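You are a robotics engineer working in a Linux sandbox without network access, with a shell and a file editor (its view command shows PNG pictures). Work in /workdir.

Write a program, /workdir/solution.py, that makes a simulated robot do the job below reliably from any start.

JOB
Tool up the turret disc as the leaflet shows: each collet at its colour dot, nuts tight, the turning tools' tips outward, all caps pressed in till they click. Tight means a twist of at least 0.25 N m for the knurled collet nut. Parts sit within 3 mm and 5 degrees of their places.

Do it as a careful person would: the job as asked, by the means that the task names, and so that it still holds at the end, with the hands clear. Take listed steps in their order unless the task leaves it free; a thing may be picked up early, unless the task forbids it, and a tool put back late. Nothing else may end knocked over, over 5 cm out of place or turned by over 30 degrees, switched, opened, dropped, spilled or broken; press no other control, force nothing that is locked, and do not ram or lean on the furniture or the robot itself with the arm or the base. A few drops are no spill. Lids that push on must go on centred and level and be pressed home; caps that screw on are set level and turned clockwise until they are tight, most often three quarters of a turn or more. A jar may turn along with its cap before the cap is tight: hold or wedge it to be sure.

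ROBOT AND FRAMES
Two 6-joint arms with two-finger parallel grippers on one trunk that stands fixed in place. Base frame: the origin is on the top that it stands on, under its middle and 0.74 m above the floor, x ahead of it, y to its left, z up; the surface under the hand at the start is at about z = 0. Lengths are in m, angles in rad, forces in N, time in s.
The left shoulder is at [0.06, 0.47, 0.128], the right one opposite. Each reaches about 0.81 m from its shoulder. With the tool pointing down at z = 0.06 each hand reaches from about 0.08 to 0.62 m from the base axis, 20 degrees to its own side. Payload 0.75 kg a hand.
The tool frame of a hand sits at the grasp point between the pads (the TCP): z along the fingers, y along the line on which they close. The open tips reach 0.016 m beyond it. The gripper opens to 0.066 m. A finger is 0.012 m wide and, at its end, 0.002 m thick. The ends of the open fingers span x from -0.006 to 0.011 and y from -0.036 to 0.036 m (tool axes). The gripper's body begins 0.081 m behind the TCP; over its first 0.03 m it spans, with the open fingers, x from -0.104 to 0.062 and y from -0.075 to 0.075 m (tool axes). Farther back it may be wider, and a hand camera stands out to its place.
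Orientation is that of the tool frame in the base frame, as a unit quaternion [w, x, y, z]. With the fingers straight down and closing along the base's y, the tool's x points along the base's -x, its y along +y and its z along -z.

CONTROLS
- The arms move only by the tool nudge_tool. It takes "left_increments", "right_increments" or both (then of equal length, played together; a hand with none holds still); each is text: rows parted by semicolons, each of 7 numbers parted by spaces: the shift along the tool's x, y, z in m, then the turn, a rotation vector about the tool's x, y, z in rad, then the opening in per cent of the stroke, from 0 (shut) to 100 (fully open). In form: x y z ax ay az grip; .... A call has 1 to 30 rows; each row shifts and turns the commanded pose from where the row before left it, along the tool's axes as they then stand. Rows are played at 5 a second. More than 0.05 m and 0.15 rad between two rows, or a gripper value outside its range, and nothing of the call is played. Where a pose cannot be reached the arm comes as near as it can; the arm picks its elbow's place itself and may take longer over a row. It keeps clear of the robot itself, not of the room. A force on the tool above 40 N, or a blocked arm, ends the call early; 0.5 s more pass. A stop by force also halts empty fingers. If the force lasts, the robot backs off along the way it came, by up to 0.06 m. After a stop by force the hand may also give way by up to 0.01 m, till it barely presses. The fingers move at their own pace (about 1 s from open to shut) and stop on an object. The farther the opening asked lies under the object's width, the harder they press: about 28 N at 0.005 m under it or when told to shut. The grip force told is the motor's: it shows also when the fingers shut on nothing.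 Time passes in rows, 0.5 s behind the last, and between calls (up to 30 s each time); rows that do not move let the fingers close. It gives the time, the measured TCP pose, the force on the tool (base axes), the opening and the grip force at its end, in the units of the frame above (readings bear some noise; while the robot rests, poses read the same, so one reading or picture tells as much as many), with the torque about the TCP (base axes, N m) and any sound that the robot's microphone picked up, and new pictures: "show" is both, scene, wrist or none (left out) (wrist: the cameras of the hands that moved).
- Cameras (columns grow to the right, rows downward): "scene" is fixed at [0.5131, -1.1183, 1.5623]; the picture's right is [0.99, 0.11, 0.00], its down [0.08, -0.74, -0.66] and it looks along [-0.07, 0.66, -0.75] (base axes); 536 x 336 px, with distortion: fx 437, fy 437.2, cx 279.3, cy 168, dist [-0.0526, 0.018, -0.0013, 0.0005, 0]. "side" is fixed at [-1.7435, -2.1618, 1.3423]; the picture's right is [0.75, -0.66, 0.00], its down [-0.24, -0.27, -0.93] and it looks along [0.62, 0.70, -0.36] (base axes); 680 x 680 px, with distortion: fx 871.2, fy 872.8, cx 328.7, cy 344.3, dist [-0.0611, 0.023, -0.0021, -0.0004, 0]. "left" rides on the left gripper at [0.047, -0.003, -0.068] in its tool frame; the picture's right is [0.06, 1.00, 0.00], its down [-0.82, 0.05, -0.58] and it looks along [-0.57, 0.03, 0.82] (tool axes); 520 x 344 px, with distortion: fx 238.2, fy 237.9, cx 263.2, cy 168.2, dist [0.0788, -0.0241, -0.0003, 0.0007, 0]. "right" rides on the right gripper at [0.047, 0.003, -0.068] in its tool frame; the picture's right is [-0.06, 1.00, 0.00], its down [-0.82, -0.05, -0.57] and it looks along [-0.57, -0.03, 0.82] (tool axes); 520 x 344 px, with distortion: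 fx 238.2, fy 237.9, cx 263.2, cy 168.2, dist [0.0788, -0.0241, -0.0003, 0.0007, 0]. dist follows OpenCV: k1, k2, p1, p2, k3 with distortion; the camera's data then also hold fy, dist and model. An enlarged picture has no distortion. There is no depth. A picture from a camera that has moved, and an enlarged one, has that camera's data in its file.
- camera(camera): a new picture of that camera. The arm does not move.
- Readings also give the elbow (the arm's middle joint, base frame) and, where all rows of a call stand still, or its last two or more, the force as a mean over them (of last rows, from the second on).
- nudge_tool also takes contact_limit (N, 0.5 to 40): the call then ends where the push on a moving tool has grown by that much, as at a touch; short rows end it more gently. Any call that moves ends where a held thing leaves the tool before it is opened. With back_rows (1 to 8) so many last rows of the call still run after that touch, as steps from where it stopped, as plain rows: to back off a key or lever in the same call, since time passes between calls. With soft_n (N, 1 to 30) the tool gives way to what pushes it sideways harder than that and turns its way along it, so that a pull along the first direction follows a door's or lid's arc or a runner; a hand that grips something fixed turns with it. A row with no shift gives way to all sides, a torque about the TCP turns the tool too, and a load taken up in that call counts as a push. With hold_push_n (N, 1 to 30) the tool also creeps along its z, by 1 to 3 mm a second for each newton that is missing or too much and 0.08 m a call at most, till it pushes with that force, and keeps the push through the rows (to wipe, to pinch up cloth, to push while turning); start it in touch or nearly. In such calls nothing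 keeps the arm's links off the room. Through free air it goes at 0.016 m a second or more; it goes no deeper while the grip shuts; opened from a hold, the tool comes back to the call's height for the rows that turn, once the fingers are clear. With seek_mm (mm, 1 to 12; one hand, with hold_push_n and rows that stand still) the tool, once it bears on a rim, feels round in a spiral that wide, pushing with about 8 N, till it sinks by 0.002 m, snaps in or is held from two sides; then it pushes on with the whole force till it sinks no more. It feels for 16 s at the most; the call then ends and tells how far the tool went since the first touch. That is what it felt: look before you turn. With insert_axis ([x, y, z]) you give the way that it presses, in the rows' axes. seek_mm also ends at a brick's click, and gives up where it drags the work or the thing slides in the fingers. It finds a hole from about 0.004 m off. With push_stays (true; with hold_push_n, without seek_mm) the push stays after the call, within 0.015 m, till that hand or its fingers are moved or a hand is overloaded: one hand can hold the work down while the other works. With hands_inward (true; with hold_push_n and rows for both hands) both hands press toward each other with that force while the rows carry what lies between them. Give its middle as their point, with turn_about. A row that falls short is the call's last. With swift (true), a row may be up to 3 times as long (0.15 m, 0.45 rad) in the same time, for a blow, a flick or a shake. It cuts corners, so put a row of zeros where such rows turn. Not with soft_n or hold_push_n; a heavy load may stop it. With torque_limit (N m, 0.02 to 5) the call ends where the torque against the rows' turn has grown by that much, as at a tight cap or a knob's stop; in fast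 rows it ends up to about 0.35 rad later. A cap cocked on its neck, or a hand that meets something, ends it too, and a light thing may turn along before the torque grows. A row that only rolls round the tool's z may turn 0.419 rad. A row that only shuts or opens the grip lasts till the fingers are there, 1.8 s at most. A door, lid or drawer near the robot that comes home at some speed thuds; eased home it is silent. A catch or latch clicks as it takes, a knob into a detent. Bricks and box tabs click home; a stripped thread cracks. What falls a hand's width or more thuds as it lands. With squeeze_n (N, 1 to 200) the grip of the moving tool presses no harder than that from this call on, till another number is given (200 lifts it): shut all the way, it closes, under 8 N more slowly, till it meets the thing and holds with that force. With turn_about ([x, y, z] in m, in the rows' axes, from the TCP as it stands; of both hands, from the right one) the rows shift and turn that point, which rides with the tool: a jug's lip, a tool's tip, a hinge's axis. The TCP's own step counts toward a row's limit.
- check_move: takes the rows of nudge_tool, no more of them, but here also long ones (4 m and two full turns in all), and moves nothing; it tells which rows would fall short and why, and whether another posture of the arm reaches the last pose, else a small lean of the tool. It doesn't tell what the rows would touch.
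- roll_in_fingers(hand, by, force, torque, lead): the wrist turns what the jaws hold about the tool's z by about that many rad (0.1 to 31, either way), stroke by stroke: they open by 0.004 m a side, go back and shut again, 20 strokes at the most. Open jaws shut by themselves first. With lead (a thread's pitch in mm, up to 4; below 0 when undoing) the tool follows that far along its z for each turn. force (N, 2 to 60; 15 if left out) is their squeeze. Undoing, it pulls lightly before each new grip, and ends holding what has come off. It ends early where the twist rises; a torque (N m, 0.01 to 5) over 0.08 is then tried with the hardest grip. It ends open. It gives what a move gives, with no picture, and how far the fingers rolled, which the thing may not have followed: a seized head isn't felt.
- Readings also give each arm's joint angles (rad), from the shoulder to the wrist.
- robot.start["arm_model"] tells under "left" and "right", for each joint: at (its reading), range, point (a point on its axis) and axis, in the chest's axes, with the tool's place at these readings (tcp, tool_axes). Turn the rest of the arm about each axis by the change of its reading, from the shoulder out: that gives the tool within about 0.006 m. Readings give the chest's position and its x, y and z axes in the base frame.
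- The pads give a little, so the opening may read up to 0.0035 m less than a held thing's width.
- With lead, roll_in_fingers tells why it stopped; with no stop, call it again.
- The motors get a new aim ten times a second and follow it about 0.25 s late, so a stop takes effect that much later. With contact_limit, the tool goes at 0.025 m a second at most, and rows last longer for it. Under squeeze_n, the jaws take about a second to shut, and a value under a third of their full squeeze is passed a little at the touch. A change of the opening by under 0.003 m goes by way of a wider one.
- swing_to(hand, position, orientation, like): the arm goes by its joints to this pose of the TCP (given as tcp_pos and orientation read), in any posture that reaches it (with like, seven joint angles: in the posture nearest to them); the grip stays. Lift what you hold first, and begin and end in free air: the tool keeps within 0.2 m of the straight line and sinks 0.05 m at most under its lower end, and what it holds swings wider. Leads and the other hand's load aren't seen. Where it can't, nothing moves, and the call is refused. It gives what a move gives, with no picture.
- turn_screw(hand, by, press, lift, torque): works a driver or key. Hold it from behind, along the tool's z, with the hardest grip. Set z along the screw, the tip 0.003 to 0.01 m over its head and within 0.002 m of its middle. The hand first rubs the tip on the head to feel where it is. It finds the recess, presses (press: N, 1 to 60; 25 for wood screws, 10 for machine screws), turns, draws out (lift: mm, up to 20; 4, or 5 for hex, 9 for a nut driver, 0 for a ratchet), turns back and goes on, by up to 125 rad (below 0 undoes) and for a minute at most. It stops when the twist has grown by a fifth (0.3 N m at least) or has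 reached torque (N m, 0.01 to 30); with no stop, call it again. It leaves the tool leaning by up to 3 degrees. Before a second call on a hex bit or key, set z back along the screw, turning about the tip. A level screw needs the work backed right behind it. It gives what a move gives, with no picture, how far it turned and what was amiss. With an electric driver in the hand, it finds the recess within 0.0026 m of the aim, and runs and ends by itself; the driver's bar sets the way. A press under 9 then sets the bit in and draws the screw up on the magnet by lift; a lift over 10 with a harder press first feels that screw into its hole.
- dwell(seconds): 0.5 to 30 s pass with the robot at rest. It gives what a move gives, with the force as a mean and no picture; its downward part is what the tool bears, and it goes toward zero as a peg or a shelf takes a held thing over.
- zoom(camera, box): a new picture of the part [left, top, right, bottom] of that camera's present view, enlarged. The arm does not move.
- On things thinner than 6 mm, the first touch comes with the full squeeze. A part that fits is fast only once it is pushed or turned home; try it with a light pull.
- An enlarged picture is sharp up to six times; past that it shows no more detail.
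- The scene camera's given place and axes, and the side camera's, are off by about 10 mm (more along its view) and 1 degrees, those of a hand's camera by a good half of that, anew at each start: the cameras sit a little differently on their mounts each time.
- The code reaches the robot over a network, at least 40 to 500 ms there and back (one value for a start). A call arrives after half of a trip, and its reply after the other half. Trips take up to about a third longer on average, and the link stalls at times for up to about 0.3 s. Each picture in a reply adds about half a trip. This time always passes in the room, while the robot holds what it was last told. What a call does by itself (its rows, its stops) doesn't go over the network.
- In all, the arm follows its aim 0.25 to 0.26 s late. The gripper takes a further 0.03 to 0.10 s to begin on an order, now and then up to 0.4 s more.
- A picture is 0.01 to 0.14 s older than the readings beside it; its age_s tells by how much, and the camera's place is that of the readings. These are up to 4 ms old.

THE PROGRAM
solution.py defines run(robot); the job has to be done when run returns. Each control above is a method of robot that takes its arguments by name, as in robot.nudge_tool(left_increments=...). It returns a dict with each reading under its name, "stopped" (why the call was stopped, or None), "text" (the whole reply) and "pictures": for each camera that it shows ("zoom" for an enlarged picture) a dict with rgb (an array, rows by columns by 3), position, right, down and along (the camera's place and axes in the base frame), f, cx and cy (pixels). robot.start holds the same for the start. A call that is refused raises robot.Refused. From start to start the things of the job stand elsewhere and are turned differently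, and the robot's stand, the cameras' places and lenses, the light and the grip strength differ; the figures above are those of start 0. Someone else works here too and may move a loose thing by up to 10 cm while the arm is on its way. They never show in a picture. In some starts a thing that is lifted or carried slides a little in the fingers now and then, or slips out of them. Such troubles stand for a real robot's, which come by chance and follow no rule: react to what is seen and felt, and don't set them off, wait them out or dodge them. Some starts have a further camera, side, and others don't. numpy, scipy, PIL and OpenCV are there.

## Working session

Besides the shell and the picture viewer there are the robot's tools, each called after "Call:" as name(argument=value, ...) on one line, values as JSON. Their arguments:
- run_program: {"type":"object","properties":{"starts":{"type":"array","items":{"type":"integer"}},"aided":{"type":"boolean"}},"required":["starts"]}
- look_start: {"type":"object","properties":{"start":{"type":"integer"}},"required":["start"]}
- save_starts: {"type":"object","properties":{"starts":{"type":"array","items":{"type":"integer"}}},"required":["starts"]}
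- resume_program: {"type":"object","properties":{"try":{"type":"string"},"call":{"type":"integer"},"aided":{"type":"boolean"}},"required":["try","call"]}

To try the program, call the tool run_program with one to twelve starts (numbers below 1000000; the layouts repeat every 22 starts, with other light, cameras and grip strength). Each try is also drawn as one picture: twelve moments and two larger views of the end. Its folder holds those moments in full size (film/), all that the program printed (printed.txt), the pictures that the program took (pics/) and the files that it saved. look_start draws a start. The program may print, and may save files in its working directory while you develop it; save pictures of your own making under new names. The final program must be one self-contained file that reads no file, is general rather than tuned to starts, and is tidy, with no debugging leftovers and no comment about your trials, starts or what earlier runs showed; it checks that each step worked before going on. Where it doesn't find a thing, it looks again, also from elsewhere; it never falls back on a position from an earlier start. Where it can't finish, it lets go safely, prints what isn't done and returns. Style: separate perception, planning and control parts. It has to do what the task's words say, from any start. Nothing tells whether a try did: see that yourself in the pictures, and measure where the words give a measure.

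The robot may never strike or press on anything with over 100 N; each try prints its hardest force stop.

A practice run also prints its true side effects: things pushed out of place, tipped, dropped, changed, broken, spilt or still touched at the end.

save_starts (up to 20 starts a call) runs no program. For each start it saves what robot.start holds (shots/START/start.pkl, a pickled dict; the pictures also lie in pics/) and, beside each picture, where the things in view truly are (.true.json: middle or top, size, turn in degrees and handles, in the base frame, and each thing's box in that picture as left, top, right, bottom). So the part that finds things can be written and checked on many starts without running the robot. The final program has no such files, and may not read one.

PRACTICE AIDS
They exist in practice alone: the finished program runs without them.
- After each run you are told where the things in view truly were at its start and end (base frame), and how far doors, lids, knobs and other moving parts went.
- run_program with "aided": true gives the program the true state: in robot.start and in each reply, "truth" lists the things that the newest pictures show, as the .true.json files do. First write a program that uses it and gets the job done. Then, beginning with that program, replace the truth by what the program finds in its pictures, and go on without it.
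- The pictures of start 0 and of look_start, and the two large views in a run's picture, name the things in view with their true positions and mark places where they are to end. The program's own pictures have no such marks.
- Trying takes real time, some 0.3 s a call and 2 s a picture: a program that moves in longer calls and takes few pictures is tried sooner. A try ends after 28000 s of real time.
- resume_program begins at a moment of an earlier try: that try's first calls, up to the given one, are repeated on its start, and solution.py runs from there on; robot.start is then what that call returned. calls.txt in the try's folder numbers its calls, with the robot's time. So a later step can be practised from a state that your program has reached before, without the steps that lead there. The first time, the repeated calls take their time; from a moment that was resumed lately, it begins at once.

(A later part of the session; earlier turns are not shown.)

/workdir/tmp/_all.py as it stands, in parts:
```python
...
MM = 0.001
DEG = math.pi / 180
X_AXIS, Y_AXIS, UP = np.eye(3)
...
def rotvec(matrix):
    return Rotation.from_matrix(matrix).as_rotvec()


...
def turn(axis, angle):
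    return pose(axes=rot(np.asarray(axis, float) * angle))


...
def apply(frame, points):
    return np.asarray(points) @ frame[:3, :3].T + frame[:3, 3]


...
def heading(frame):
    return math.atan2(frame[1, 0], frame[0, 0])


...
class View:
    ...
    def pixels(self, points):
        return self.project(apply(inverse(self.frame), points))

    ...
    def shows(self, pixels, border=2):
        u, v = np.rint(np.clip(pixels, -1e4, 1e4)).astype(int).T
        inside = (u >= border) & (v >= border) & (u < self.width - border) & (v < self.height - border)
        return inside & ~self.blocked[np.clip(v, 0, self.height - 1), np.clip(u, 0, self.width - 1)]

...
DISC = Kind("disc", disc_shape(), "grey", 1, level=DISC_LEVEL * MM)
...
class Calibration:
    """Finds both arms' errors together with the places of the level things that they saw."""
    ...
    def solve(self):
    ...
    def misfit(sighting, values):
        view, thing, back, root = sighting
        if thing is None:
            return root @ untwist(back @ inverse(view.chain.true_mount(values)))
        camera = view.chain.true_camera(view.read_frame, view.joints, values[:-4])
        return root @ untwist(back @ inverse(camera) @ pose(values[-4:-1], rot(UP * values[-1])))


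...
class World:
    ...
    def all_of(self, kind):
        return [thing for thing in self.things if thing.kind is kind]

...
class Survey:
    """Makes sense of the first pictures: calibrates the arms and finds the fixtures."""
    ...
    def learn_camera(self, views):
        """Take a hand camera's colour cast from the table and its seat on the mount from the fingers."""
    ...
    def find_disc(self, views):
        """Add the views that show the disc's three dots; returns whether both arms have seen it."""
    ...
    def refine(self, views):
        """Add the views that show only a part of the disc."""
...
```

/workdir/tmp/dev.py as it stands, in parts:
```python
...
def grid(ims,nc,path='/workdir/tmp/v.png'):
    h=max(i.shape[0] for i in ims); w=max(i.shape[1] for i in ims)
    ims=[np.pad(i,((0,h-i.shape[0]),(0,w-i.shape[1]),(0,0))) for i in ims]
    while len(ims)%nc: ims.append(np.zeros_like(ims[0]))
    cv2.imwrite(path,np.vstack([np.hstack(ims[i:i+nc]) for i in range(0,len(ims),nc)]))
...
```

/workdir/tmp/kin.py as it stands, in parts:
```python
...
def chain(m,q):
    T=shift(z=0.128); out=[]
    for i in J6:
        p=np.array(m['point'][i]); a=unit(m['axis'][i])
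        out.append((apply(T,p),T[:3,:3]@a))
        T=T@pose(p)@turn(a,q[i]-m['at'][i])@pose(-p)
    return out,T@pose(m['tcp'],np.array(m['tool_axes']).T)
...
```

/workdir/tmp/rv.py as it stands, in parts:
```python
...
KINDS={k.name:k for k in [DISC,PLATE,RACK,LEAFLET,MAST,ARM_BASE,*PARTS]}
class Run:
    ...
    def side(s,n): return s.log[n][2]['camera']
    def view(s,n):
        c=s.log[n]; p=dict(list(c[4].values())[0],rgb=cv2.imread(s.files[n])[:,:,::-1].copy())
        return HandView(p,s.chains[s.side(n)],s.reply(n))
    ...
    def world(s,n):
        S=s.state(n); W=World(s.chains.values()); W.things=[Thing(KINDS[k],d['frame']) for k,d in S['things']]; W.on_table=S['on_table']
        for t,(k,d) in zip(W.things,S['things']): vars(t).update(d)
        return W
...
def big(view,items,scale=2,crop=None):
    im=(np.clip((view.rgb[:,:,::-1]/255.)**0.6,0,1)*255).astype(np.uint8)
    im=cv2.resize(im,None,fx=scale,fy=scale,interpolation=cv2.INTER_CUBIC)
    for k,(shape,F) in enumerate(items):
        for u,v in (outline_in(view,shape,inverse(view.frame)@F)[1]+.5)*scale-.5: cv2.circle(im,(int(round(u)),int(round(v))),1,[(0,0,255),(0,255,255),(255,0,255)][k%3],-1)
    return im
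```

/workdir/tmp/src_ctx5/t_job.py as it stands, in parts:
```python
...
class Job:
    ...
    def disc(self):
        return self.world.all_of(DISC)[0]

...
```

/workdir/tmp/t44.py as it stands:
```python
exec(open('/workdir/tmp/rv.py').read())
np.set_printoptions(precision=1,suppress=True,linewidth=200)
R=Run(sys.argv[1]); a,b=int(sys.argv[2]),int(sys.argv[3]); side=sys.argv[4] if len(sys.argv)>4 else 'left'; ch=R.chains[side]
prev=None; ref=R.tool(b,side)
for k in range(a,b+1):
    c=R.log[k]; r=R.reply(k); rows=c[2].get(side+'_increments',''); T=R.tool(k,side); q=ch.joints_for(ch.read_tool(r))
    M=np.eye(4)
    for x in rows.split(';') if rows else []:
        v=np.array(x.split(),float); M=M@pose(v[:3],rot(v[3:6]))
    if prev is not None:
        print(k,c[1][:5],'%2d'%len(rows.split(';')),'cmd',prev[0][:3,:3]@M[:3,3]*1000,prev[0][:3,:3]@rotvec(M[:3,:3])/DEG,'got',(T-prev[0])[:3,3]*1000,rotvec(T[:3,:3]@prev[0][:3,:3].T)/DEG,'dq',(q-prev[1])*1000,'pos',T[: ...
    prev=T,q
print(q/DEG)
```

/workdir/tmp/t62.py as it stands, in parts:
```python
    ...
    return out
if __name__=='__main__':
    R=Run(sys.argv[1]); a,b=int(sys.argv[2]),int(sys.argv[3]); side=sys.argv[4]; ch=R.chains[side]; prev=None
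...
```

```bash
cd /workdir; for s in 141 145 146; do echo "--- $s"; tail -n 9 runs/037_start$s/dev.txt | cut -c1-260; done; echo --- 140; sed -n '1,60p' runs/037_start140/dev.txt | cut -c1-230
```

```text
--- 141
[173]  lower False (0.3, 0) 0.6,0.8,29 -0.3,-0.5,23 0.1,-0.2,22 1.1,0.7,20 0.3,-0.8,15 0.3,-0.8,14 0.6,-0.2,13 2.0,1.4,12(5N) 1.9,1.3,11(13N)
[178]  held 0.61/81 [-0.   0.1 -0.4] [-0.1 -0.  -0. ]
[180]  seat disc 0.59/93 [ 0.2 -0.3  0.1]
[191]  lower True (0.3, 0) -0.7,-0.5,21 0.1,0.1,21 0.9,1.5,19 -0.4,-0.5,13 0.3,0.1,11 0.7,0.6,10(6N) 0.4,0.7,6 0.6,0.5,2(5N)
[192]     snap 
[198] == the blue cap at station 6 t=390 real 440
[198] pick blue cap [183.5 179.1  13.3] up 1.0 l p0 h14 w32 c0.0 o48
[200]  pre 0.78 [ 0.4  0.9 -0.3]
[206] TROUBLE the fingers shut to 0 mm on the blue cap
--- 145
[129]  seat disc 0.58/312 [-0.5 -2.6  0.1]
[137]  lower True (0.3, 0) -0.9,2.3,27 -0.2,-0.5,22 1.5,-0.2,20 0.9,-0.3,16 0.3,-0.9,12 0.5,-0.6,10 1.2,-0.6,6 1.0,-0.2,3
[139]     snap 
[146] == the blue cap at station 3 t=346 real 398
[146] pick blue cap [154.6 136.9  12.1] up 1.0 l p-14 h14 w32 c0.1 o48
[148]  pre 0.62 [ 2.  -6.5  0.4]
[148] pick blue cap [156.6 130.4  12.5] up 1.0 l p-14 h14 w32 c0.1 o48
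[150]  pre 0.62 [-0.2  0.4  0.4]
[156] TROUBLE the fingers shut to 0 mm on the blue cap
--- 146
[0] == the survey t=0 real 0
[182] == the orange cap in the middle t=446 real 462
[182] pick orange cap [467.2 270.7  50.3] up 1.0 l p0 h12 w52 c0.0 o66
[185]  pre 0.70 [ 1.8  0.5 -0.4]
[192]  grabbed gap 50.5 [ 0.7 -0.8  0.9 -0.2  0.1 -0.1]
[195] TROUBLE the orange cap slipped from the left hand
--- 140
[0] == the survey t=0 real 0
[112] == the orange cap in the middle t=243 real 329
[112] pick orange cap [459.1 350.7  50.2] up 1.0 l p0 h12 w52 c0.0 o66
[115]  pre 0.57 [ 6.4 -1.3 -0.1]
[121]  grabbed gap 50.5 [-0.3  0.6  1.  -0.1  0.1  0.4]
[125] insert the orange cap in the middle l p0 h11 w52 c0.1 o66
[127]  held 0.61/157 [-3.2 -1.2  3.6] [-0.  -0.3 -0. ]
[129]  seat disc 0.18/309 [-0.2 -0.8  0.8]
[137]  lower True (0.3, 0) -0.5,2.4,26 1.0,0.1,23 1.2,0.2,19 0.3,-0.1,15 1.1,-0.2,11 0.1,-0.0,7(6N) 1.0,-0.4,7(9N) 3.0,-0.3,5(11N)
[148]  done 0.53 [-0.  -0.5 10.3] tilt 1.0
[152]  done 0.44 [ 0.2 -0.1  4. ] tilt 0.6
[161]     snap 
[166] == the blue cap at station 3 t=319 real 397
[166] pick blue cap [227.9 547.7  12.8] up 1.0 l p-4 h14 w32 c0.0 o48
[168]  pre 0.86 [7.3 3.3 0. ]
[168] pick blue cap [235.2 551.   12.9] up 1.0 l p-4 h14 w32 c0.0 o48
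[170]  pre 0.87 [ 0.  -0.3 -0.1]
[176]  grabbed gap 30.4 [ 0.8 -0.9  0.5  0.4  0.6 -0. ]
[180] insert the blue cap at station 3 l p-4 h13 w32 c0.2 o48
[182]  held 0.73/92 [-2.1 -0.4  3.5] [-0.1  0.   0. ]
[184]  seat disc 0.10/112 [-0.7  0.5 -0.1]
[193]  lower False (0.3, 0) -0.8,2.3,26 1.0,0.2,24 1.4,0.3,22 0.3,-0.3,17 0.8,0.0,15 0.5,-0.4,13 1.2,-0.2,13(7N) 2.0,-0.1,13(9N) 3.4,-0.1,12(10N)
[199]  held 0.70/93 [-0.1 -0.6 -0.3] [-0.1  5.8  0. ]
[201]  seat disc 0.08/121 [-0.7 -0.  -0.2]
[216]  lower False (0.3, 0) 1.0,0.4,28 -0.0,-0.4,24 0.7,-0.3,22 0.9,-0.7,20 1.4,-0.8,18 1.1,0.0,14(6N) 1.7,0.2,14(12N) 1.8,0.2,14(12N) 1.7,0.1,14 1.9,0.2,14(8N) 3.5,0.7,14(12N)
[222]  held 0.69/93 [ 0.5 -0.7 -0.4] [-0.1  4.8  0. ]
[224]  seat disc 0.11/119 [-0.9  0.1 -0.1]
[239]  lower False (-1, 0) -1.8,0.7,29 -0.2,1.2,29 -1.0,0.7,25 -0.4,0.6,24 -0.9,0.6,21 -1.0,0.1,18 0.0,0.2,17 0.1,-0.3,14(10N) 0.5,-0.1,14(11N) 0.8,-0.1,14(11N) 0.9,-0.0,14(13N) -0.2,-0.5,14 -0.2,-0.4,14(7N) 1.4,0.6,14(12N)
[244]  held 0.72/91 [ 0.3 -0.4 -0. ] [-0.   2.5  0. ]
[244] insert the blue cap at station 3 l p-17 h15 w32 c0.3 o48
[246]  held 0.70/91 [ 0.4 -0.9  0.8] [ 0.1  0.1 -0. ]
[248]  seat disc 0.13/126 [ 0.6 -0.2  0.1]
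[257]  lower False (0.3, 0) -0.0,-0.2,31 0.2,-0.1,26 0.9,-0.0,22(4N) 0.1,0.3,18 0.1,0.6,15 0.7,1.0,13(6N) 2.4,1.5,13(12N) 4.2,1.6,13(13N)
[264]  held 0.70/93 [-0.  -0.8 -2. ] [-0.   6.7  0. ]
[266]  seat disc 0.13/126 [ 0.3 -0.6  0.1]
[277]  lower False (0.3, 0) 0.0,0.5,31 0.7,0.6,28 0.2,0.3,25 -0.3,-0.2,21 0.8,-0.2,16 2.0,0.2,16(7N) 3.6,0.6,16(12N) 3.2,0.5,16
[284]  held 0.70/93 [ 0.5 -0.8  1.2] [-0.1  3.6  0.1]
[286]  seat disc 0.13/129 [ 0.7  0.2 -0.2]
[297]  lower False (-1, 0) -1.2,0.6,28(4N) -1.3,0.7,24 -1.2,0.9,20 -0.3,0.4,15 0.7,0.5,15(8N) 1.5,0.6,15(10N) 1.0,0.5,15
[303]  held 0.73/92 [ 0.1 -0.5 -1. ] [ 0.  2. -0.]
[305]  seat disc 0.14/133 [-0.2  0.5 -0.6]
[313]  lower False (1.5, 0) 1.2,0.9,27 3.3,0.8,25(4N) 2.0,-0.5,21 2.2,-0.9,17 3.6,-0.5,16(9N) 4.4,-0.4,16(12N) 4.1,-0.4,17
[321]  held 0.71/93 [-0.  -0.6  0.6] [-0.   1.8  0. ]
[323]  seat disc 0.17/132 [-0.2  0.4 -0.3]
[331]  lower False (0.3, 0) 0.0,0.6,30 0.7,0.8,26(5N) 0.5,0.0,22 0.5,-0.3,18 1.3,-0.3,16(5N) 2.2,-0.2,16(8N) 3.3,-0.1,16(14N) 3.4,0.0,16
[338]  held 0.73/93 [-0.  -0.6 -0.1] [ 0.1  1.8 -0.1]
[340]  seat disc 0.19/136 [-0.1  0.4 -0.1]
[348]  lower False (0.3, 1.3) 0.3,0.5,31 1.6,0.1,27 0.6,1.0,22 0.1,1.3,18 1.0,2.1,16(6N) 2.1,2.5,16(10N) 2.5,2.5,16(12N) 1.9,2.4,16(4N)
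[355]  held 0.74/92 [-0.1 -0.8  0.4] [ 0.1  0.4 -0.1]
[357]  seat disc 0.18/129 [-0.3 -0.2 -0.2]
[365]  lower False (0.3, -1.3) -0.6,0.5,28 1.3,-1.4,23 0.4,-1.8,19(4N) 1.1,-1.9,16 2.2,-1.5,16(8N) 2.7,-1.4,16(11N) 3.1,-1.3,16(13N) 2.9,-1.2,16(6N)
[373]  held 0.73/92 [-0.1 -1.   0.1] [ 0.1 -2.2 -0.2]
[375]  seat disc 0.17/135 [ 0.2  0.7 -0.3]
[383]  lower False (-2.3, 0) -2.6,-0.2,28 -1.4,0.3,26 -0.9,0.2,22 -0.8,-1.5,20 -0.9,-2.7,16 -0.2,-2.2,15(9N) 0.4,-2.0,16(12N) 0.1,-1.7,15
[389]  held 0.71/93 [ 0.1 -0.7 -0.8] [ 0.1  0.7 -0.1]
[391]  seat disc 0.20/130 [ 0.3  0.3 -0.4]
[399]  lower False (2.6, 0) 0.7,-1.2,27 1.3,-1.1,20 2.9,-0.2,16 4.5,0.3,16(4N) 6.1,1.4,16(8N) 6.6,1.5,16(10N) 6.6,1.5,16(10N) 5.1,1.0,16(4N)
[405] TROUBLE the blue cap does not go in
[405] insert the blue cap at station 3 l p-32 h14 w32 c2.6 o48
[407]  held 0.72/92 [ 0.2 -0.2  0.5] [ 0.2  0.5 -0.2]
```

```bash
cd /workdir; cat tmp/show.py; python tmp/show.py 037_start140 2 129 184 182 168; cat src/f_calibration.py; python - <<'E'
exec(open('/workdir/tmp/rv.py').read())
for s in (139,140,141,142,143,144,145,146):
    R=Run('037_start%d'%s); W=R.world(10000); d=W.all_of(DISC)[0].frame
    print(s,d[:3,3]*1000,heading(d)/DEG,rotvec(d[:3,:3]@turn(UP,-heading(d))[:3,:3])/DEG)
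    for c in R.chains.values(): print('   ',np.round(c.errors[:6]/DEG,1),np.round(c.errors[12:15]/MM,1),np.round(c.errors[15:]/DEG,1))
E
```

```text
import sys,glob,cv2,numpy as np
run=sys.argv[1]; ims=[]
for n in sys.argv[3:]:
    f=glob.glob('/workdir/runs/%s/n%04d_*.png'%(run,int(n)))[0]
    im=(np.clip((cv2.imread(f)/255.)**0.7,0,1)*255).astype(np.uint8); im=cv2.resize(im,None,fx=1.25,fy=1.25,interpolation=cv2.INTER_CUBIC)
    cv2.putText(im,f.split('/')[-1][1:-4],(4,16),0,0.55,(0,255,255),2); ims.append(im)
nc=int(sys.argv[2]); h=max(i.shape[0] for i in ims); w=max(i.shape[1] for i in ims)
ims=[np.pad(i,((0,h-i.shape[0]),(0,w-i.shape[1]),(0,0))) for i in ims]
while len(ims)%nc: ims.append(np.zeros_like(ims[0]))
cv2.imwrite('/workdir/tmp/v.png',np.vstack([np.hstack(ims[i:i+nc]) for i in range(0,len(ims),nc)]))
# =============================================================================
# Perception: calibration of the arms and their cameras
# =============================================================================

class Calibration:
    """Finds both arms' errors together with the places of the level things that they saw."""

    VIEW_NOISE = np.array([0.3 * MM] * 3 + [0.1 * DEG] * 3)

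    def __init__(self, chains):
        self.chains = chains
        self.sightings = []

    def add(self, view, thing, fit):
        """Note where a thing was seen from a hand's camera; thing is None for its own fingers."""
        back = inverse(fit.frame) @ view.frame
        carry = adjoint(back)
        cover = np.linalg.inv(fit.information + 1e-3 * np.eye(6)) + carry @ np.diag(self.VIEW_NOISE ** 2) @ carry.T
        self.sightings.append((view, thing, back, np.linalg.cholesky(np.linalg.inv(cover)).T))

    def solve(self):
        things = [thing for thing in dict.fromkeys(sighting[1] for sighting in self.sightings) if thing]
        size = len(Chain.ERROR_SPREAD)
        arm_slots = {chain: np.arange(size) + size * i for i, chain in enumerate(self.chains)}
        thing_slots = {thing: np.arange(4) + 2 * size + 4 * i for i, thing in enumerate(things)}
        values = np.concatenate([chain.errors for chain in self.chains]
                                + [[*thing.frame[:3, 3], heading(thing.frame)] for thing in things])
        means, spreads = values.copy(), np.ones(len(values))
        for slots in arm_slots.values():
            means[slots], spreads[slots] = 0, Chain.ERROR_SPREAD
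        for thing, slots in thing_slots.items():
            means[slots[2]], spreads[slots[2]] = thing.kind.level, 0.5 * MM
        for patience in (1e4, 100, 30):
            normal, pull = np.diag(1 / spreads ** 2), (values - means) / spreads ** 2
            for sighting in self.sightings:
                slots = np.concatenate([arm_slots[sighting[0].chain], thing_slots.get(sighting[1], [])]).astype(int)
                miss = self.misfit(sighting, values[slots])
                slopes = np.array([self.misfit(sighting, values[slots] + step) - miss
                                   for step in np.eye(len(slots)) * 1e-6]) / 1e-6
                trust = 1 / (1 + miss @ miss / patience)
                normal[np.ix_(slots, slots)] += trust * slopes @ slopes.T
                pull[slots] += trust * slopes @ miss
            values = values - np.linalg.solve(normal, pull)
        for chain, slots in arm_slots.items():
            chain.errors = values[slots]
        for thing, slots in thing_slots.items():
            thing.frame = pose(values[slots[:3]], rot(UP * values[slots[3]]))

    @staticmethod
    def misfit(sighting, values):
        view, thing, back, root = sighting
        if thing is None:
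            return root @ untwist(back @ inverse(view.chain.true_mount(values)))
        camera = view.chain.true_camera(view.read_frame, view.joints, values[:-4])
        return root @ untwist(back @ inverse(camera) @ pose(values[-4:-1], rot(UP * values[-1])))
139 [367.992 149.266  59.704] -179.54749659999666 [0. 0. 0.]
    [ 0.9 -0.1 -0.2 -1.7  1.3  0.3] [-0.5  1.6 -8.1] [ 0.  -0.3  0.3]
    [ 2.1  0.3 -0.1 -4.7 -1.5 -2.5] [ 7.7  1.6 -5.2] [ 0.4 -0.4  0.2]
140 [375.812 148.041  59.083] 179.679265241913 [0. 0. 0.]
    [-1.4  0.6 -1.7  2.8 -0.1 -0.2] [ -2.7   2.6 -12.1] [ 0.   0.9 -0.7]
    [ 0.4  0.3 -0.2 -1.9 -0.9  2.1] [ 0.  -2.1  5.3] [ 0.3 -0.4  0.4]
141 [365.143 148.926  59.741] 179.4910391293032 [0. 0. 0.]
    [-1.5 -0.1  0.1  3.3  0.3  2.1] [0.8 4.9 6.9] [0.1 0.4 0.1]
    [-0.6  0.1 -0.2  0.9  2.7  1. ] [0.2 5.7 2.1] [-0.2 -0.2  0.3]
142 [365.673 151.427  59.781] -179.77333031329727 [0. 0. 0.]
    [ 0.7 -0.3  0.1 -0.9  1.7 -0. ] [ 0.7  0.7 -8.9] [ 0.  -0.1 -0.2]
    [-0.4 -0.4 -0.3  1.2  1.6  2. ] [-2.   0.7 -8.5] [0.4 0.1 0.4]
143 [318.954  96.409  59.836] 179.55645821333675 [0. 0. 0.]
    [ 1.  -0.7 -0.  -3.8 -0.2 -0.8] [3.3 0.7 3.9] [ 0.1  0.2 -0.4]
    [-0.3 -0.1 -0.1 -0.6  2.   1. ] [ 5.4 -2.2  4.1] [ 0.   0.4 -0.4]
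144 [373.646 148.844  59.774] 179.7504304650321 [0. 0. 0.]
    [ 0.3 -0.2  0.2 -1.3 -1.2  0.8] [-4.3  6.  11.4] [-0.1  0.1  0.2]
    [-0.7  0.1 -0.3  1.3  0.4  4.3] [ -0.7  -0.5 -13.5] [-0.3  0.   0.2]
145 [318.994  52.163  59.662] -179.48113956353228 [0. 0. 0.]
    [ 0.2 -0.1  0.   0.   0.4 -1. ] [ 5.  -6.  -7.5] [1.  0.5 0.3]
    [-0.2 -0.  -0.6  1.5  0.3  1.3] [-0.6  3.7 -7.7] [-0.1  0.1  0.8]
146 [371.722 101.335  59.769] 179.7771419641924 [0. 0. 0.]
    [-0.5 -0.4 -0.2  1.6 -0.7 -4.1] [-2.   4.3 -5. ] [0.1 0.2 0.2]
    [-1.5 -0.  -0.4  4.   0.8  2.3] [ 5.  -3.4  4.3] [ 0.2  0.  -0.2]
```

View /workdir/tmp/v.png

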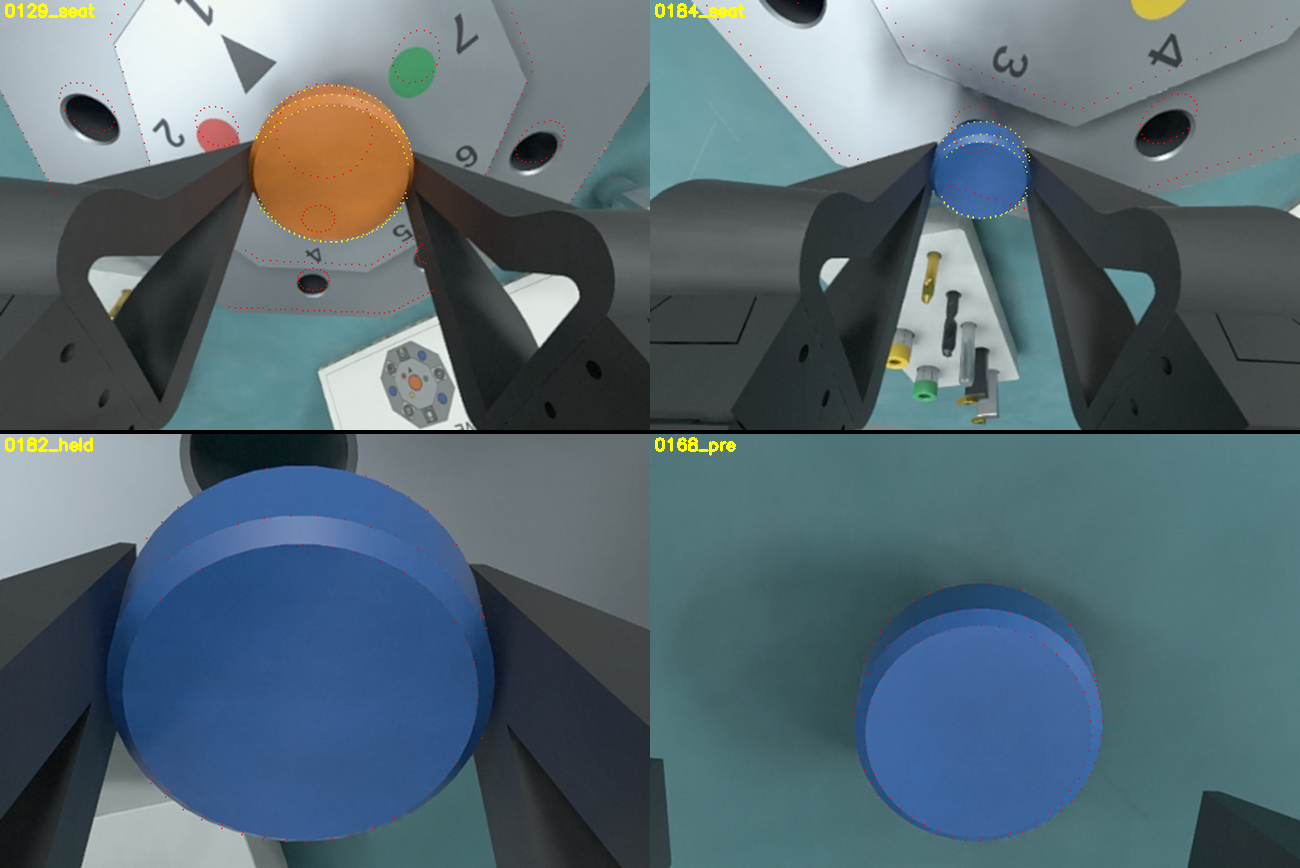

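```bash
cd /workdir; cat > tmp/t72.py <<'E'
exec(open('/workdir/tmp/rv.py').read())
np.set_printoptions(precision=1,suppress=True,linewidth=200)
def replay(name,verbose=True):
    R=Run(name); final={k:c.errors.copy() for k,c in R.chains.items()}
    for c in R.chains.values(): c.errors=np.zeros(18); c.calibrated=False; c.camera_gains=np.ones(3,np.float32)
    first=min([n for n in R.files if R.log[n][1]=='zoom'])
    ns=[n for n in sorted(R.files) if n<first and R.log[n][1]=='camera']; sides=[R.side(n)[0] for n in ns]
    runs=[list(g) for k,g in itertools.groupby(ns,key=R.side)]
    W=World(R.chains.values()); S=Survey(W,list(R.chains.values()))
    views=[R.view(n) for n in runs[0]+runs[1]]
    for c in R.chains.values(): S.learn_camera([v for v in views if v.chain is c])
    S.find_disc(views); views+=[R.view(n) for n in runs[2]+runs[3][:6]]; S.find_disc(views); S.refine(views)
    return R,S,views,final
if __name__=='__main__':
  for name in sys.argv[1:]:
    R,S,views,final=replay(name); print(name,S.disc.frame[:3,3]*1000)
    for k,c in R.chains.items(): print('  ',c.errors[:6]/DEG,c.errors[6:12]/DEG,c.errors[12:15]/MM,c.errors[15:]/DEG,'same' if np.allclose(c.errors,final[k],atol=2e-3) else 'DIFF')
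    for s in S.calibration.sightings:
        v,th,back,root=s; vals=np.r_[v.chain.errors,[*th.frame[:3,3],heading(th.frame)] if th else []]
        m=Calibration.misfit(s,vals); raw=np.linalg.solve(root,m); print('    ',v.chain.side[0],'disc' if th else 'fing','chi %.0f'%(m@m),raw[:3]/MM,raw[3:]/DEG,v.joints/DEG)
E
python tmp/t72.py 037_start140
```

```text
037_start140 [375.8 148.   59.1]
   [-1.4  0.6 -1.7  2.8 -0.1 -0.2] [ 0.  -0.  -0.2  0.1  0.4  0. ] [ -2.7   2.6 -12.1] [ 0.   0.9 -0.7] same
   [ 0.4  0.3 -0.2 -1.9 -0.9  2.1] [ 0.   0.  -0.  -0.1 -0.1  0. ] [ 0.  -2.1  5.3] [ 0.3 -0.4  0.4] same
     l fing chi 32 [-1.3 -0.6  1.6] [ 1.  -0.3  0.2] [-29.9 -34.  104.4  -0.2 114.2   0.3]
     r fing chi 5 [ 0.6 -0.3 -0.1] [-0.3 -0.  -0.1] [ 30.5 -33.7 104.7  -0.4 113.8   0.4]
     l disc chi 5 [-0.3 -0.9  0.5] [-0.2 -0.4 -0.1] [-29.7  15.5  54.2  -0.3 100.9  90.2]
     l disc chi 2 [ 0.6 -0.4 -0. ] [-0.3  0.   0.1] [-60.9  16.   55.3   1.2 100.2 -90.2]
     l disc chi 6 [-0.1  0.9  1.2] [-0.3  0.1  0.1] [-90.7  10.   61.9   0.8 113.5 -90.3]
     r disc chi 2 [ 0.5 -0.1  0.3] [ 0.1  0.1 -0.1] [ 45.1  11.3  60.   -0.1 114.2 -45.2]
     r disc chi 2 [-1.2 -1.4 -1.2] [-0.1 -0.1  0. ] [ 91.4 -21.6  96.5  -1.  110.   46.3]
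     l disc chi 1 [-0.4  0.1 -0.1] [-0.1 -0.   0.1] [-44.6  10.5  64.4  -1.3 113.5  -0.3]
     l disc chi 4 [ 0.8 -0.7 -0.2] [-0.3  0.1  0.2] [-58.5  14.9  57.1  -3.  100.3 -90.1]
     r disc chi 1 [-0.4 -0.1 -0.1] [ 0.1  0.  -0.1] [59.9 20.  51.4  1.1 85.4 -2.1]
     r disc chi 3 [-0.3  0.5  0.1] [ 0.1 -0.2 -0.2] [74.7 18.1 53.5  1.9 84.7 87.4]
     l disc chi 3 [0.2 0.7 0.5] [ 0.  -0.3  0.1] [-29.9 -34.  104.4  -0.2 114.2   0.3]
     l disc chi 2 [ 0.5 -1.3  2.6] [-0.1 -0.2  0.1] [ 15.3  11.6  60.   -0.5 114.1  45. ]
     l disc chi 8 [-1.3  1.  -0.5] [-0.4  0.2  0.1] [-59.9  11.6  60.7   0.4 114.   90.1]
     r disc chi 5 [ 1.3  1.2 -0.4] [ 0.3  0.1 -0.2] [-15.4  11.3  60.    0.4 114.6 -89.8]
     r disc chi 1 [2.4 0.7 2.3] [-0.4 -0.2  0.1] [ 90.2  11.5  61.1  -0.4 114.1  89.7]
     r disc chi 2 [0.4 0.2 0.5] [ 0.1  0.2 -0.1] [ 44.   18.6  52.4   2.6  85.4 -92.4]
```

```bash
cd /workdir; cat > tmp/t73.py <<'E'
exec(open('/workdir/tmp/rv.py').read())
ims=[]
for name,n0,n1 in(('037_start141',200,206),('037_start145',150,156),('037_start146',185,195)):
    R=Run(name); f=[f for f in R.D['fits'] if f[0]==n0][0]; shape=KINDS[f[3]].shape; P=apply(f[2],shape.middle); L=[]
    ims.append(cv2.resize(big(R.view(n0),[(shape,f[2])],1),(400,265)))
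    for n in sorted(R.files):
        if n>n1 and R.log[n][1]=='camera':
            v=R.view(n); px=v.pixels(P[None])
            if v.shows(px)[0] and len(L)<2:
                s=int(0.13*v.focal[0]/np.linalg.norm(v.frame[:3,3]-P)); im=big(v,[(shape,f[2])],2); u,w=(px[0]*2).astype(int); s*=2
                L.append(cv2.resize(np.pad(im,((s,s),(s,s),(0,0)))[w:w+2*s,u:u+2*s],(400,400)))
    ims+=L+[np.zeros((5,5,3),np.uint8)]*(2-len(L))
grid(ims,3)
E
python tmp/t73.py; python tmp/t44.py 037_start146 185 195 | cut -c1-220; python tmp/t44.py 037_start141 200 206 | cut -c1-220
```

```text
186 nudge  3 cmd [ -2.4   8.1 -45. ] [-0.1  0.3 -6.1] got [ -0.5   5.3 -40.7] [-0.3 -0.4 -6.2] dq [  10.3   18.9  110.1   -0.7 -137.7  119.9] pos [470.6 273.1  92.1] F [ 1.7 -1.4  4.3] 
187 nudge  1 cmd [ 1.7 -2.5 -5.9] [0. 0. 0.] got [ 1.  -0.4 -7.4] [ 0.2  0.3 -0. ] dq [ -0.1  15.5   1.2   0.4 -10.4   0.2] pos [471.6 272.7  84.6] F [-3.6  1.1  2.8] 
188 nudge  1 cmd [ 0.7 -2.2 -6. ] [0. 0. 0.] got [ 1.2 -1.9 -5. ] [-0.  -0.1 -0. ] dq [ -2.7  10.3   1.    0.3 -13.3  -2.4] pos [472.8 270.8  79.6] F [-1.3  1.   2.8] 
189 nudge  1 cmd [-0.6 -0.4 -6. ] [0. 0. 0.] got [ 1.4 -2.2 -4.5] [-0.2 -0.3  0.1] dq [ -2.6   8.    2.8  -0.7 -17.2  -3.9] pos [474.2 268.7  75.1] F [ 2.  -0.8  3.9] 
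190 nudge  1 cmd [-2.2  1.6 -6.1] [0. 0. 0.] got [-2.2  1.2 -6.3] [-0.  0. -0.] dq [  0.3  -0.3  23.   -0.3 -22.7   1.1] pos [472.  269.8  68.8] F [1.9 0.  3.3] 
191 nudge  1 cmd [-0.1  0.5 -1.5] [0. 0. 0.] got [-0.8  0.2 -2. ] [ 0.   0.1 -0. ] dq [-0.1  1.2  5.3 -0.6 -4.5  0.3] pos [471.2 270.   66.8] F [ 2.  -0.7  3.5] 
192 nudge  1 cmd [0. 0. 0.] [0. 0. 0.] got [-0.3 -0.2 -0.9] [-0.  -0.1 -0. ] dq [-0.9 -0.7  4.3  0.4 -5.6 -0.9] pos [470.9 269.8  65.9] F [ 4.  -1.4  7.9] 
193 nudge  1 cmd [-0.7 -0.2 14. ] [0. 0. 0.] got [-4.4  2.1  0.4] [0.8 1.4 0. ] dq [-0.8  1.1 -3.1  1.6 29.1 -1.9] pos [466.4 271.9  66.3] F [-1.5  0.3 -4.9] 
194 nudge  1 cmd [ 4.2 -2.2 14.1] [0. 0. 0.] got [ 3.  -2.3 12. ] [-0.2  0.3  0.1] dq [  0.3  -0.4 -41.9  -4.6  45.2   0.4] pos [469.5 269.6  78.3] F [-2.1  1.3 -5.2] 
195 nudge  1 cmd [ 1.1  0.  14. ] [0. 0. 0.] got [ 0.9  0.2 12.2] [0.2 0.2 0.1] dq [  0.6  -7.8 -30.    1.4  42.2  -1.2] pos [470.4 269.8  90.5] F [-0.2 -0.2 -5.2] 
[-25.3  24.   83.4  -2.   75.6  -3.2]
201 nudge  3 cmd [  3.6   4.1 -48.9] [1.2 0.5 0.6] got [  0.4   1.8 -48.3] [ 1.3  0.7 -0.3] dq [   4.6   96.1   70.1   -1.7 -139.9    9.6] pos [185.5 182.   53.4] F [-0.9 -0.8  3.6] 
202 nudge  1 cmd [ 0.8 -3.5 -6. ] [0. 0. 0.] got [ 0.3 -1.3 -7.4] [0.4 0.2 0.2] dq [ -0.7  22.9   0.6  -0.1 -16.4  -3.8] pos [185.8 180.8  46.1] F [-0.2  1.7  3.3] 
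203 nudge  1 cmd [ 0.7 -2.3 -6. ] [0. 0. 0.] got [ 0.6 -2.  -6.7] [ 0.1  0.  -0.1] dq [ -1.   20.9   0.1   0.8 -19.4  -0.6] pos [186.5 178.8  39.4] F [-1.4  2.8  1.9] 
204 nudge  1 cmd [ 0.3 -0.3 -6. ] [0. 0. 0.] got [ 1.1 -2.2 -3.7] [-0.5 -0.2  0.1] dq [  1.    9.3   3.1  -0.9 -22.3   0.2] pos [187.5 176.6  35.7] F [1.8 0.5 3.4] 
205 nudge  1 cmd [-0.7  2.  -4.4] [0. 0. 0.] got [-0.9  1.8 -4.3] [0.  0.1 0.1] dq [  1.1   4.8  11.9  -2.7 -15.4   1.5] pos [186.7 178.4  31.4] F [-0.1 -1.1  3.9] 
206 nudge  1 cmd [0. 0. 0.] [0. 0. 0.] got [-0.9  0.1 -1.8] [ 0.1  0.2 -0. ] dq [-0.4  4.2  2.2 -4.3 -3.8  2.5] pos [185.7 178.5  29.5] F [-0.2 -2.8  1.5] 
[-65.1   5.5 124.2  -3.3  50.3 -38.8]
```

View /workdir/tmp/v.png

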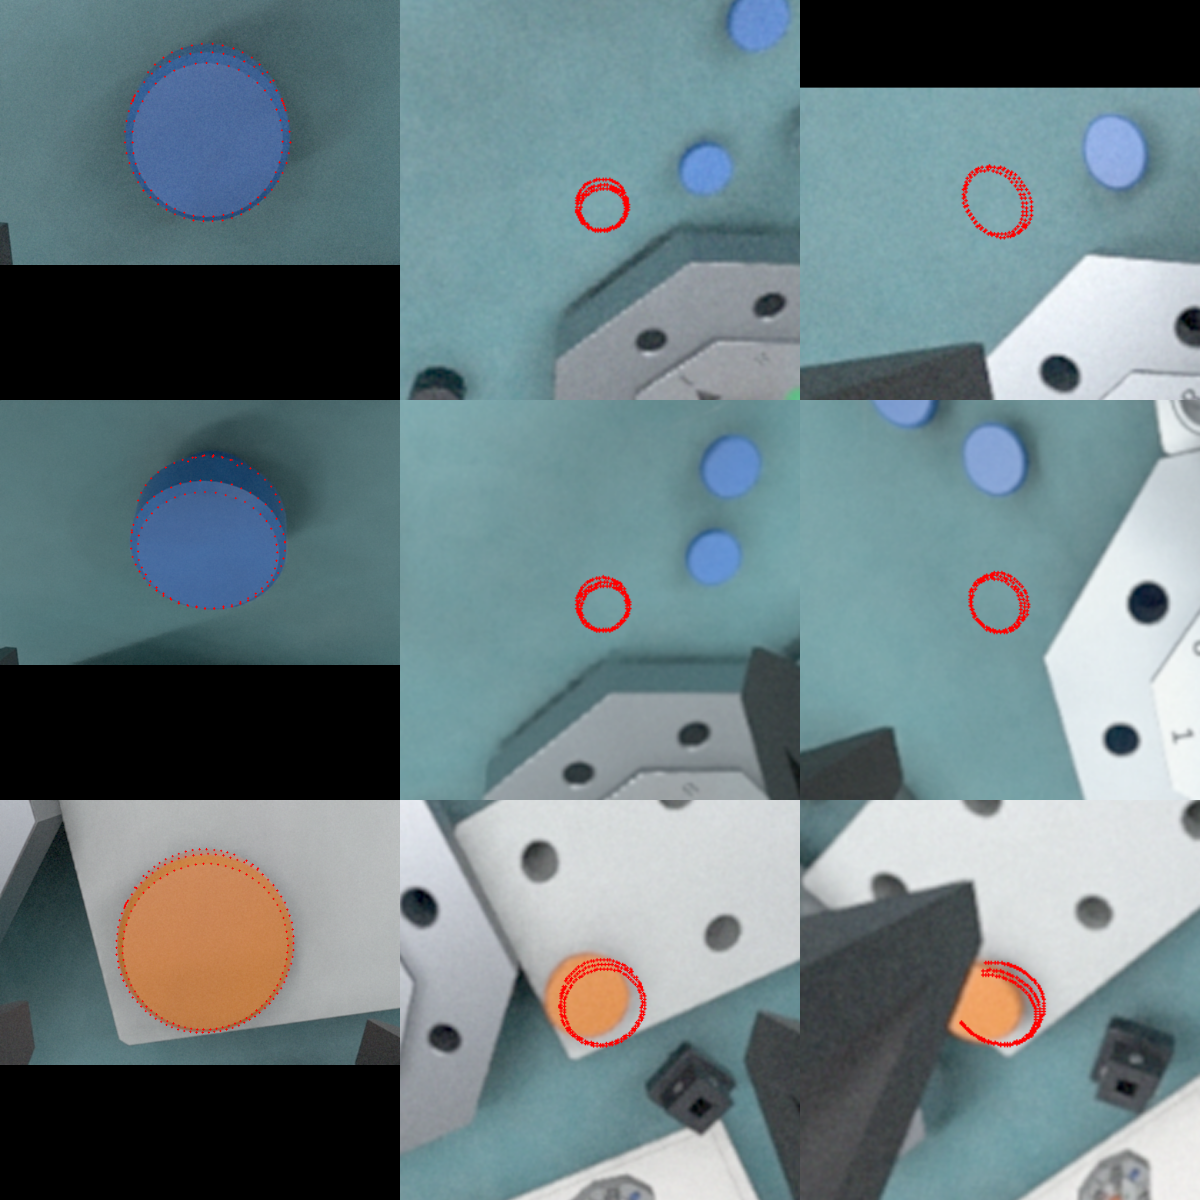

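```bash
cd /workdir; echo --- 144; sed -n '/== the collet holder at station 2/,$p' runs/037_start144/dev.txt | cut -c1-250; echo --- 142;  sed -n '/== the spot drill/,$p' runs/037_start142/dev.txt | cut -c1-250
```

```text
--- 144
[303] == the collet holder at station 2 t=432 real 507
[303] pick collet holder [221.8 436.5  37.3] up 1.0 l p0 h37 w46 c0.0 o62
[305]  pre 0.57 [ 0.3  1.1 -0.4]
[312]  grabbed gap 45.9 [ 1.  -0.1  0.6  0.3  0.5 -0.5]
[316] insert the collet holder at station 2 l p0 h36 w46 c0.1 o62
[318]  held 0.19/175 [0.2 1.8 0.5] [ 0.3 -0.4 -0.1]
[320]  seat disc 0.74/59 [ 1.5 -1.  -0.2]
[330]  lower False (0.3, 0) 1.3,0.1,50 1.4,1.6,48 1.3,1.0,45 -0.2,3.2,44 -0.9,0.0,38 -0.7,1.1,36 -0.8,1.5,35 0.2,0.3,33 0.7,1.3,33 1.6,1.7,32(10N)
[336]  held 0.27/175 [-0.3  2.1  0.3] [ 0.1 -0.7 -0.4]
[338]  seat disc 0.74/65 [ 1.6 -0.5 -0.1]
[347]  lower False (0.3, 0) 0.8,0.9,49 -0.4,0.4,46 0.0,1.4,42 -0.5,0.3,38 -0.1,0.8,34 -0.0,1.7,32(7N) 0.2,2.6,32(14N)
[352]  held 0.29/177 [-0.1  2.  -0.7] [ 0.3 -0.3 -0.2]
[354]  seat disc 0.73/68 [ 1.5 -0.5 -0.2]
[362]  lower False (-1, 0) -1.7,1.4,52 -1.7,1.8,47 -1.7,1.8,43 -1.7,0.9,38 -0.6,0.9,34 -0.9,0.5,33(9N)
[367]  held 0.24/178 [-0.5  2.1  0.6] [ 0.2 -0.5 -0.5]
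[369]  seat disc 0.74/69 [ 1.4 -0.9 -0.1]
[379]  lower False (1.5, 0) 1.4,1.6,52 1.4,1.5,47 1.3,0.8,43 1.5,1.6,39 1.1,0.8,35 1.4,0.9,34 1.4,1.2,32(7N) 1.8,3.0,32(14N)
[385]  held 0.24/181 [-0.1  2.1  0.2] [ 0.3 -0.1 -0.5]
[387]  seat disc 0.64/69 [ 1.7 -0.2  0.4]
[395]  lower False (0.3, 0) 1.0,0.9,51 1.4,2.6,48 0.3,0.7,43 0.0,0.3,39 0.1,0.5,37 0.1,0.5,34 0.1,0.2,31(8N)
[400]  held 0.36/179 [-0.2  2.4 -0.8] [-0.1 -0.9 -0.6]
[402]  seat disc 0.75/69 [ 1.4 -0.6 -0. ]
[412]  lower False (0.3, 1.3) 1.1,1.8,50 0.6,2.9,46 0.1,1.0,41 0.4,2.2,39 0.2,1.9,35 0.2,1.9,33 0.6,2.7,33(5N) 0.6,3.0,33(14N)
[418]  held 0.21/187 [ 0.1 -0.  -0.7] [-0.  -0.1 -0.5]
[420]  seat disc 0.78/69 [ 1.6 -0.6 -0.1]
[430]  lower False (0.3, -1.3) 0.2,-1.0,52 0.0,-0.4,48 -0.2,-0.9,44 -0.0,-0.5,41 -0.0,-0.4,40(10N) 0.5,-0.2,40(14N) 0.7,-0.1,40 0.7,-0.1,40(9N) 1.5,0.2,40(16N)
[436]  held 0.19/177 [0.1 1.8 0.4] [-0.1 -0.1  0.2]
[438]  seat disc 0.55/67 [ 1.2 -0.7 -0.3]
[449]  lower False (-2.3, 0) -1.6,1.9,52 -1.5,2.1,49 -3.6,1.5,46 -3.3,2.4,44 -3.3,1.8,40 -3.1,3.0,40(5N) -3.1,3.0,40(9N) -3.0,2.8,40 -2.9,2.4,40(7N) -2.8,2.4,40(10N)
[453]  held 0.26/121 [-0.4  0.4 -5.3] [ 0.2 -7.7 -0.3]
[453] insert the collet holder at station 2 l p11 h32 w46 c1.4 o62
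[455]  held 0.21/120 [ 1.2  0.2 -1.6] [0.1 0.6 0.5]
[457]  seat disc 0.72/62 [ 1.4 -0.7 -0.2]
[465]  lower False (0.3, 0) 0.4,1.8,51 0.7,1.1,47 0.8,1.1,47(11N) 0.8,1.0,46(14N) 0.8,1.1,47 0.8,1.1,46(8N) 0.9,1.2,46(12N)
[468]  held 0.20/131 [-0.4 -0.4  1. ] [-0.1 -0.6  0.4]
[470]  seat disc 0.69/62 [ 1.5 -0.8 -0.2]
[478]  lower False (0.3, 0) 1.6,2.4,51 1.2,1.0,46 1.1,1.3,45(10N) 1.1,1.3,45 1.1,1.3,45 1.2,1.3,45(12N)
[481]  held 0.23/110 [ 0.4 -0.3 -3.6] [ 0.1 -0.5  0.6]
[483]  seat disc 0.71/62 [ 1.5 -0.9 -0.2]
[488]  lower False (-1, 0) 5.0,1.3,50(9N) 4.6,-0.4,50
[491]  held 0.25/127 [-0.3 -0.2 -3.7] [ 0.3  6.  -0.2]
[491] insert the collet holder at station 2 l p5 h23 w46 c0.6 o62
[493]  held 0.20/151 [ 0.1 -0.2 -0.2] [ 0.  -0.2 -0.1]
[495]  seat disc 0.58/69 [ 1.3 -0.7 -0.1]
[500]  lower False (0.3, 0) 8.9,1.5,51(10N) 10.1,-0.6,50
[503]  held 0.17/181 [-0.6 -0.4  3.6] [-0.1  7.6 -0.2]
[503] insert the collet holder at station 2 l p-1 h26 w46 c0.1 o62
[505]  held 0.19/182 [-0.8 -0.4  0.3] [-0.1 -0.3  0.1]
[507]  seat disc 0.66/64 [ 1.5 -0.5 -0.1]
[514]  lower False (0.3, 0) 1.9,1.5,51 5.5,1.7,49(9N) 7.8,1.5,48(10N) 9.3,1.1,46(12N) 11.1,-3.8,44
[517]  held 0.10/173 [-0.2  1.2 -0. ] [-0. -0. -0.]
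[519]  seat disc 0.67/61 [ 1.3 -0.6 -0. ]
[525]  lower False (0.3, 0) 2.2,1.9,50 5.7,2.0,48(8N) 5.9,0.0,48
[528]  held 0.10/181 [-0.5  0.1  0.7] [-0. -0.  0.]
[530]  seat disc 0.56/65 [ 1.7 -0.5  0.3]
[536]  lower False (-1, 0) 6.4,1.9,51(11N) 7.8,1.4,51(13N) 9.4,-3.0,49
[539]  held 0.12/187 [ 0.1  1.5 -0.1] [-0.1  7.9 -0.2]
[539] insert the collet holder at station 2 l p-8 h27 w46 c0.1 o62
[541]  held 0.12/192 [-0.2 -0.2  0.6] [-0.2 -0.1 -0. ]
[543]  seat disc 0.53/56 [ 1.2 -0.9 -0.1]
[548]  lower False (0.3, 0) 5.8,1.9,51(7N) 8.0,1.8,49(11N) 9.2,0.4,49
[551]  held 0.15/164 [-0.5 -1.6 -4.1] [-0.  -1.4 -0.2]
[553]  seat disc 0.56/62 [ 1.3 -0.9  0.2]
[558]  lower False (0.3, 0) 9.7,-0.6,51
[561]  held 0.28/121 [-3.6  1.4 -1. ] [ 0.1 25.8 -0.4]
[561] set down [360. 760.   0.] up 1.0 l p-33 h21 w46 c0.4 o62
[564]  held 0.30/124 [ 1.1  1.4 -0.6] [-0.   0.3 -0.2]
[570] TROUBLE something lies where the collet holder was to be put down
--- 142
[615] == the spot drill at station 2 t=778 real 835
[615] pick spot drill [538.2 -23.4  38. ] up 1.0 r p29 h49 w8 c1.9 o24
[618]  pre 0.55 [ 2.1 -2.9  0. ]
[625]  grabbed gap 6.6 [ 0.8  0.1  0.8 -0.   0.2 -0. ]
[630] insert the spot drill at station 2 r p30 h49 w8 c1.2 o24
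[634]  held 0.68/7 [0.4 1.5 0.3] [ 0.  -0.4  0. ]
[636]  seat disc 0.71/262 [ 2.6 -2.1  0. ]
[637]  seat red collet 0.75/27 [-0.9  0.5  0.1]
[646]  lower False (0.3, 0) 0.8,-1.1,52 -0.1,-1.3,50 0.7,0.5,43 -0.8,0.3,43 -0.4,0.6,38 -0.4,1.0,37 0.1,-0.9,34 -0.4,-0.8,31(5N) -3.6,-0.7,31(11N)
[651]  held 0.61/41 [ 2.   0.8 -0.6] [0.3 7.3 0.3]
[653]  seat disc 0.74/211 [ 2.4 -1.3  0.3]
[654]  seat red collet 0.83/54 [-0.9  0.3  0. ]
[662]  lower False (0.3, 0) -0.0,1.4,44 -0.8,1.5,40 -0.0,0.6,36(4N) -0.2,0.6,32(6N) -1.3,0.5,32(7N) -1.6,0.5,31(8N) -3.4,0.6,31(11N)
[667]  held 0.68/36 [0.1 0.7 2.3] [0.3 0.6 0.3]
[667] insert the spot drill at station 2 r p22 h49 w8 c2.6 o24
[671]  held 0.54/29 [-0.4  0.6 -2. ] [-0.  -0.4 -0. ]
[673]  seat disc 0.57/215 [ 2.5 -1.   1.1]
[674]  seat red collet 0.90/42 [-0.7  0.2  0. ]
[680]  lower False (0.3, 0) -3.4,-0.3,54 0.3,-1.4,37 -0.3,0.6,36 -0.9,1.2,33 -0.9,1.4,30(7N) -2.9,1.5,30(10N)
[685]  held 0.67/32 [1.4 0.7 0.1] [0.1 0.1 0.1]
[687]  seat disc 0.59/220 [ 2.6 -1.2  1.3]
[688]  seat red collet 0.94/44 [-0.9  0.3  0. ]
[695]  lower False (0.3, 0) 0.1,0.8,45 0.2,1.1,40 0.9,0.8,34 0.2,1.1,31 -1.9,1.0,30(8N) -4.1,1.0,29(9N)
[700]  held 0.60/29 [ 1.1  0.5 -0.3] [0.2 0.9 0.1]
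[702]  seat disc 0.54/219 [ 2.5 -1.2  1.1]
[703]  seat red collet 0.44/61 [ 0.1 -0.1  0. ]
[712]  lower False (-1, 0) -1.5,0.3,49 -2.0,0.2,44(5N) -1.0,-0.3,35 -1.4,0.3,32(4N) -2.0,0.6,29 -1.7,0.3,20 -0.1,2.6,11(5N) -0.1,6.3,6(5N)
[718]  held 0.52/38 [-0.2  2.  -0. ] [ 0.1 -0.8  0.1]
[720]  seat disc 0.55/218 [ 2.5 -1.3  1.1]
[721]  seat red collet 0.82/49 [-1.2  0.3  0. ]
[729]  lower False (1.5, 0) 0.1,1.1,47 1.2,0.0,36 1.6,-0.2,32 0.8,0.2,29 0.9,-0.0,18 0.9,0.0,11 1.6,1.2,7(5N) 2.4,3.1,5(8N)
[735]  held 0.74/5 [1.8 0.1 0.4] [ 0.  -0.4  0. ]
[737]  seat disc 0.56/218 [ 2.5 -1.1  1.1]
[738]  seat red collet 0.94/32 [-0.9  0.5 -0. ]
[746]  lower False (0.3, 0) -1.6,1.0,51 -0.4,0.6,42 1.1,0.1,32 0.6,0.8,30 -0.2,1.1,23 -0.0,1.2,16 -0.1,1.5,8 0.8,3.1,5(7N)
[752]  held 0.72/37 [0.1 2.2 0.3] [0.3 0.1 0.2]
[754]  seat disc 0.54/217 [ 2.3 -1.4  1.2]
[755]  seat red collet 0.83/52 [-0.9  0.5 -0. ]
[763]  lower True (0.3, 1.3) -0.0,1.0,40 0.3,1.5,35 0.9,1.0,31 1.1,1.2,22 0.5,2.0,16 0.4,2.2,9 0.6,4.0,5(5N)
[770]  done 0.00 [0. 0. 0.] tilt 0.0
[776]  done 0.00 [0. 0. 0.] tilt 0.0
[776] TROUBLE the spot drill is not in its seat
```

```bash
cd /workdir; python tmp/show.py 037_start144 2 318 320 400 455 564 517
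```

```text
(no output)
```

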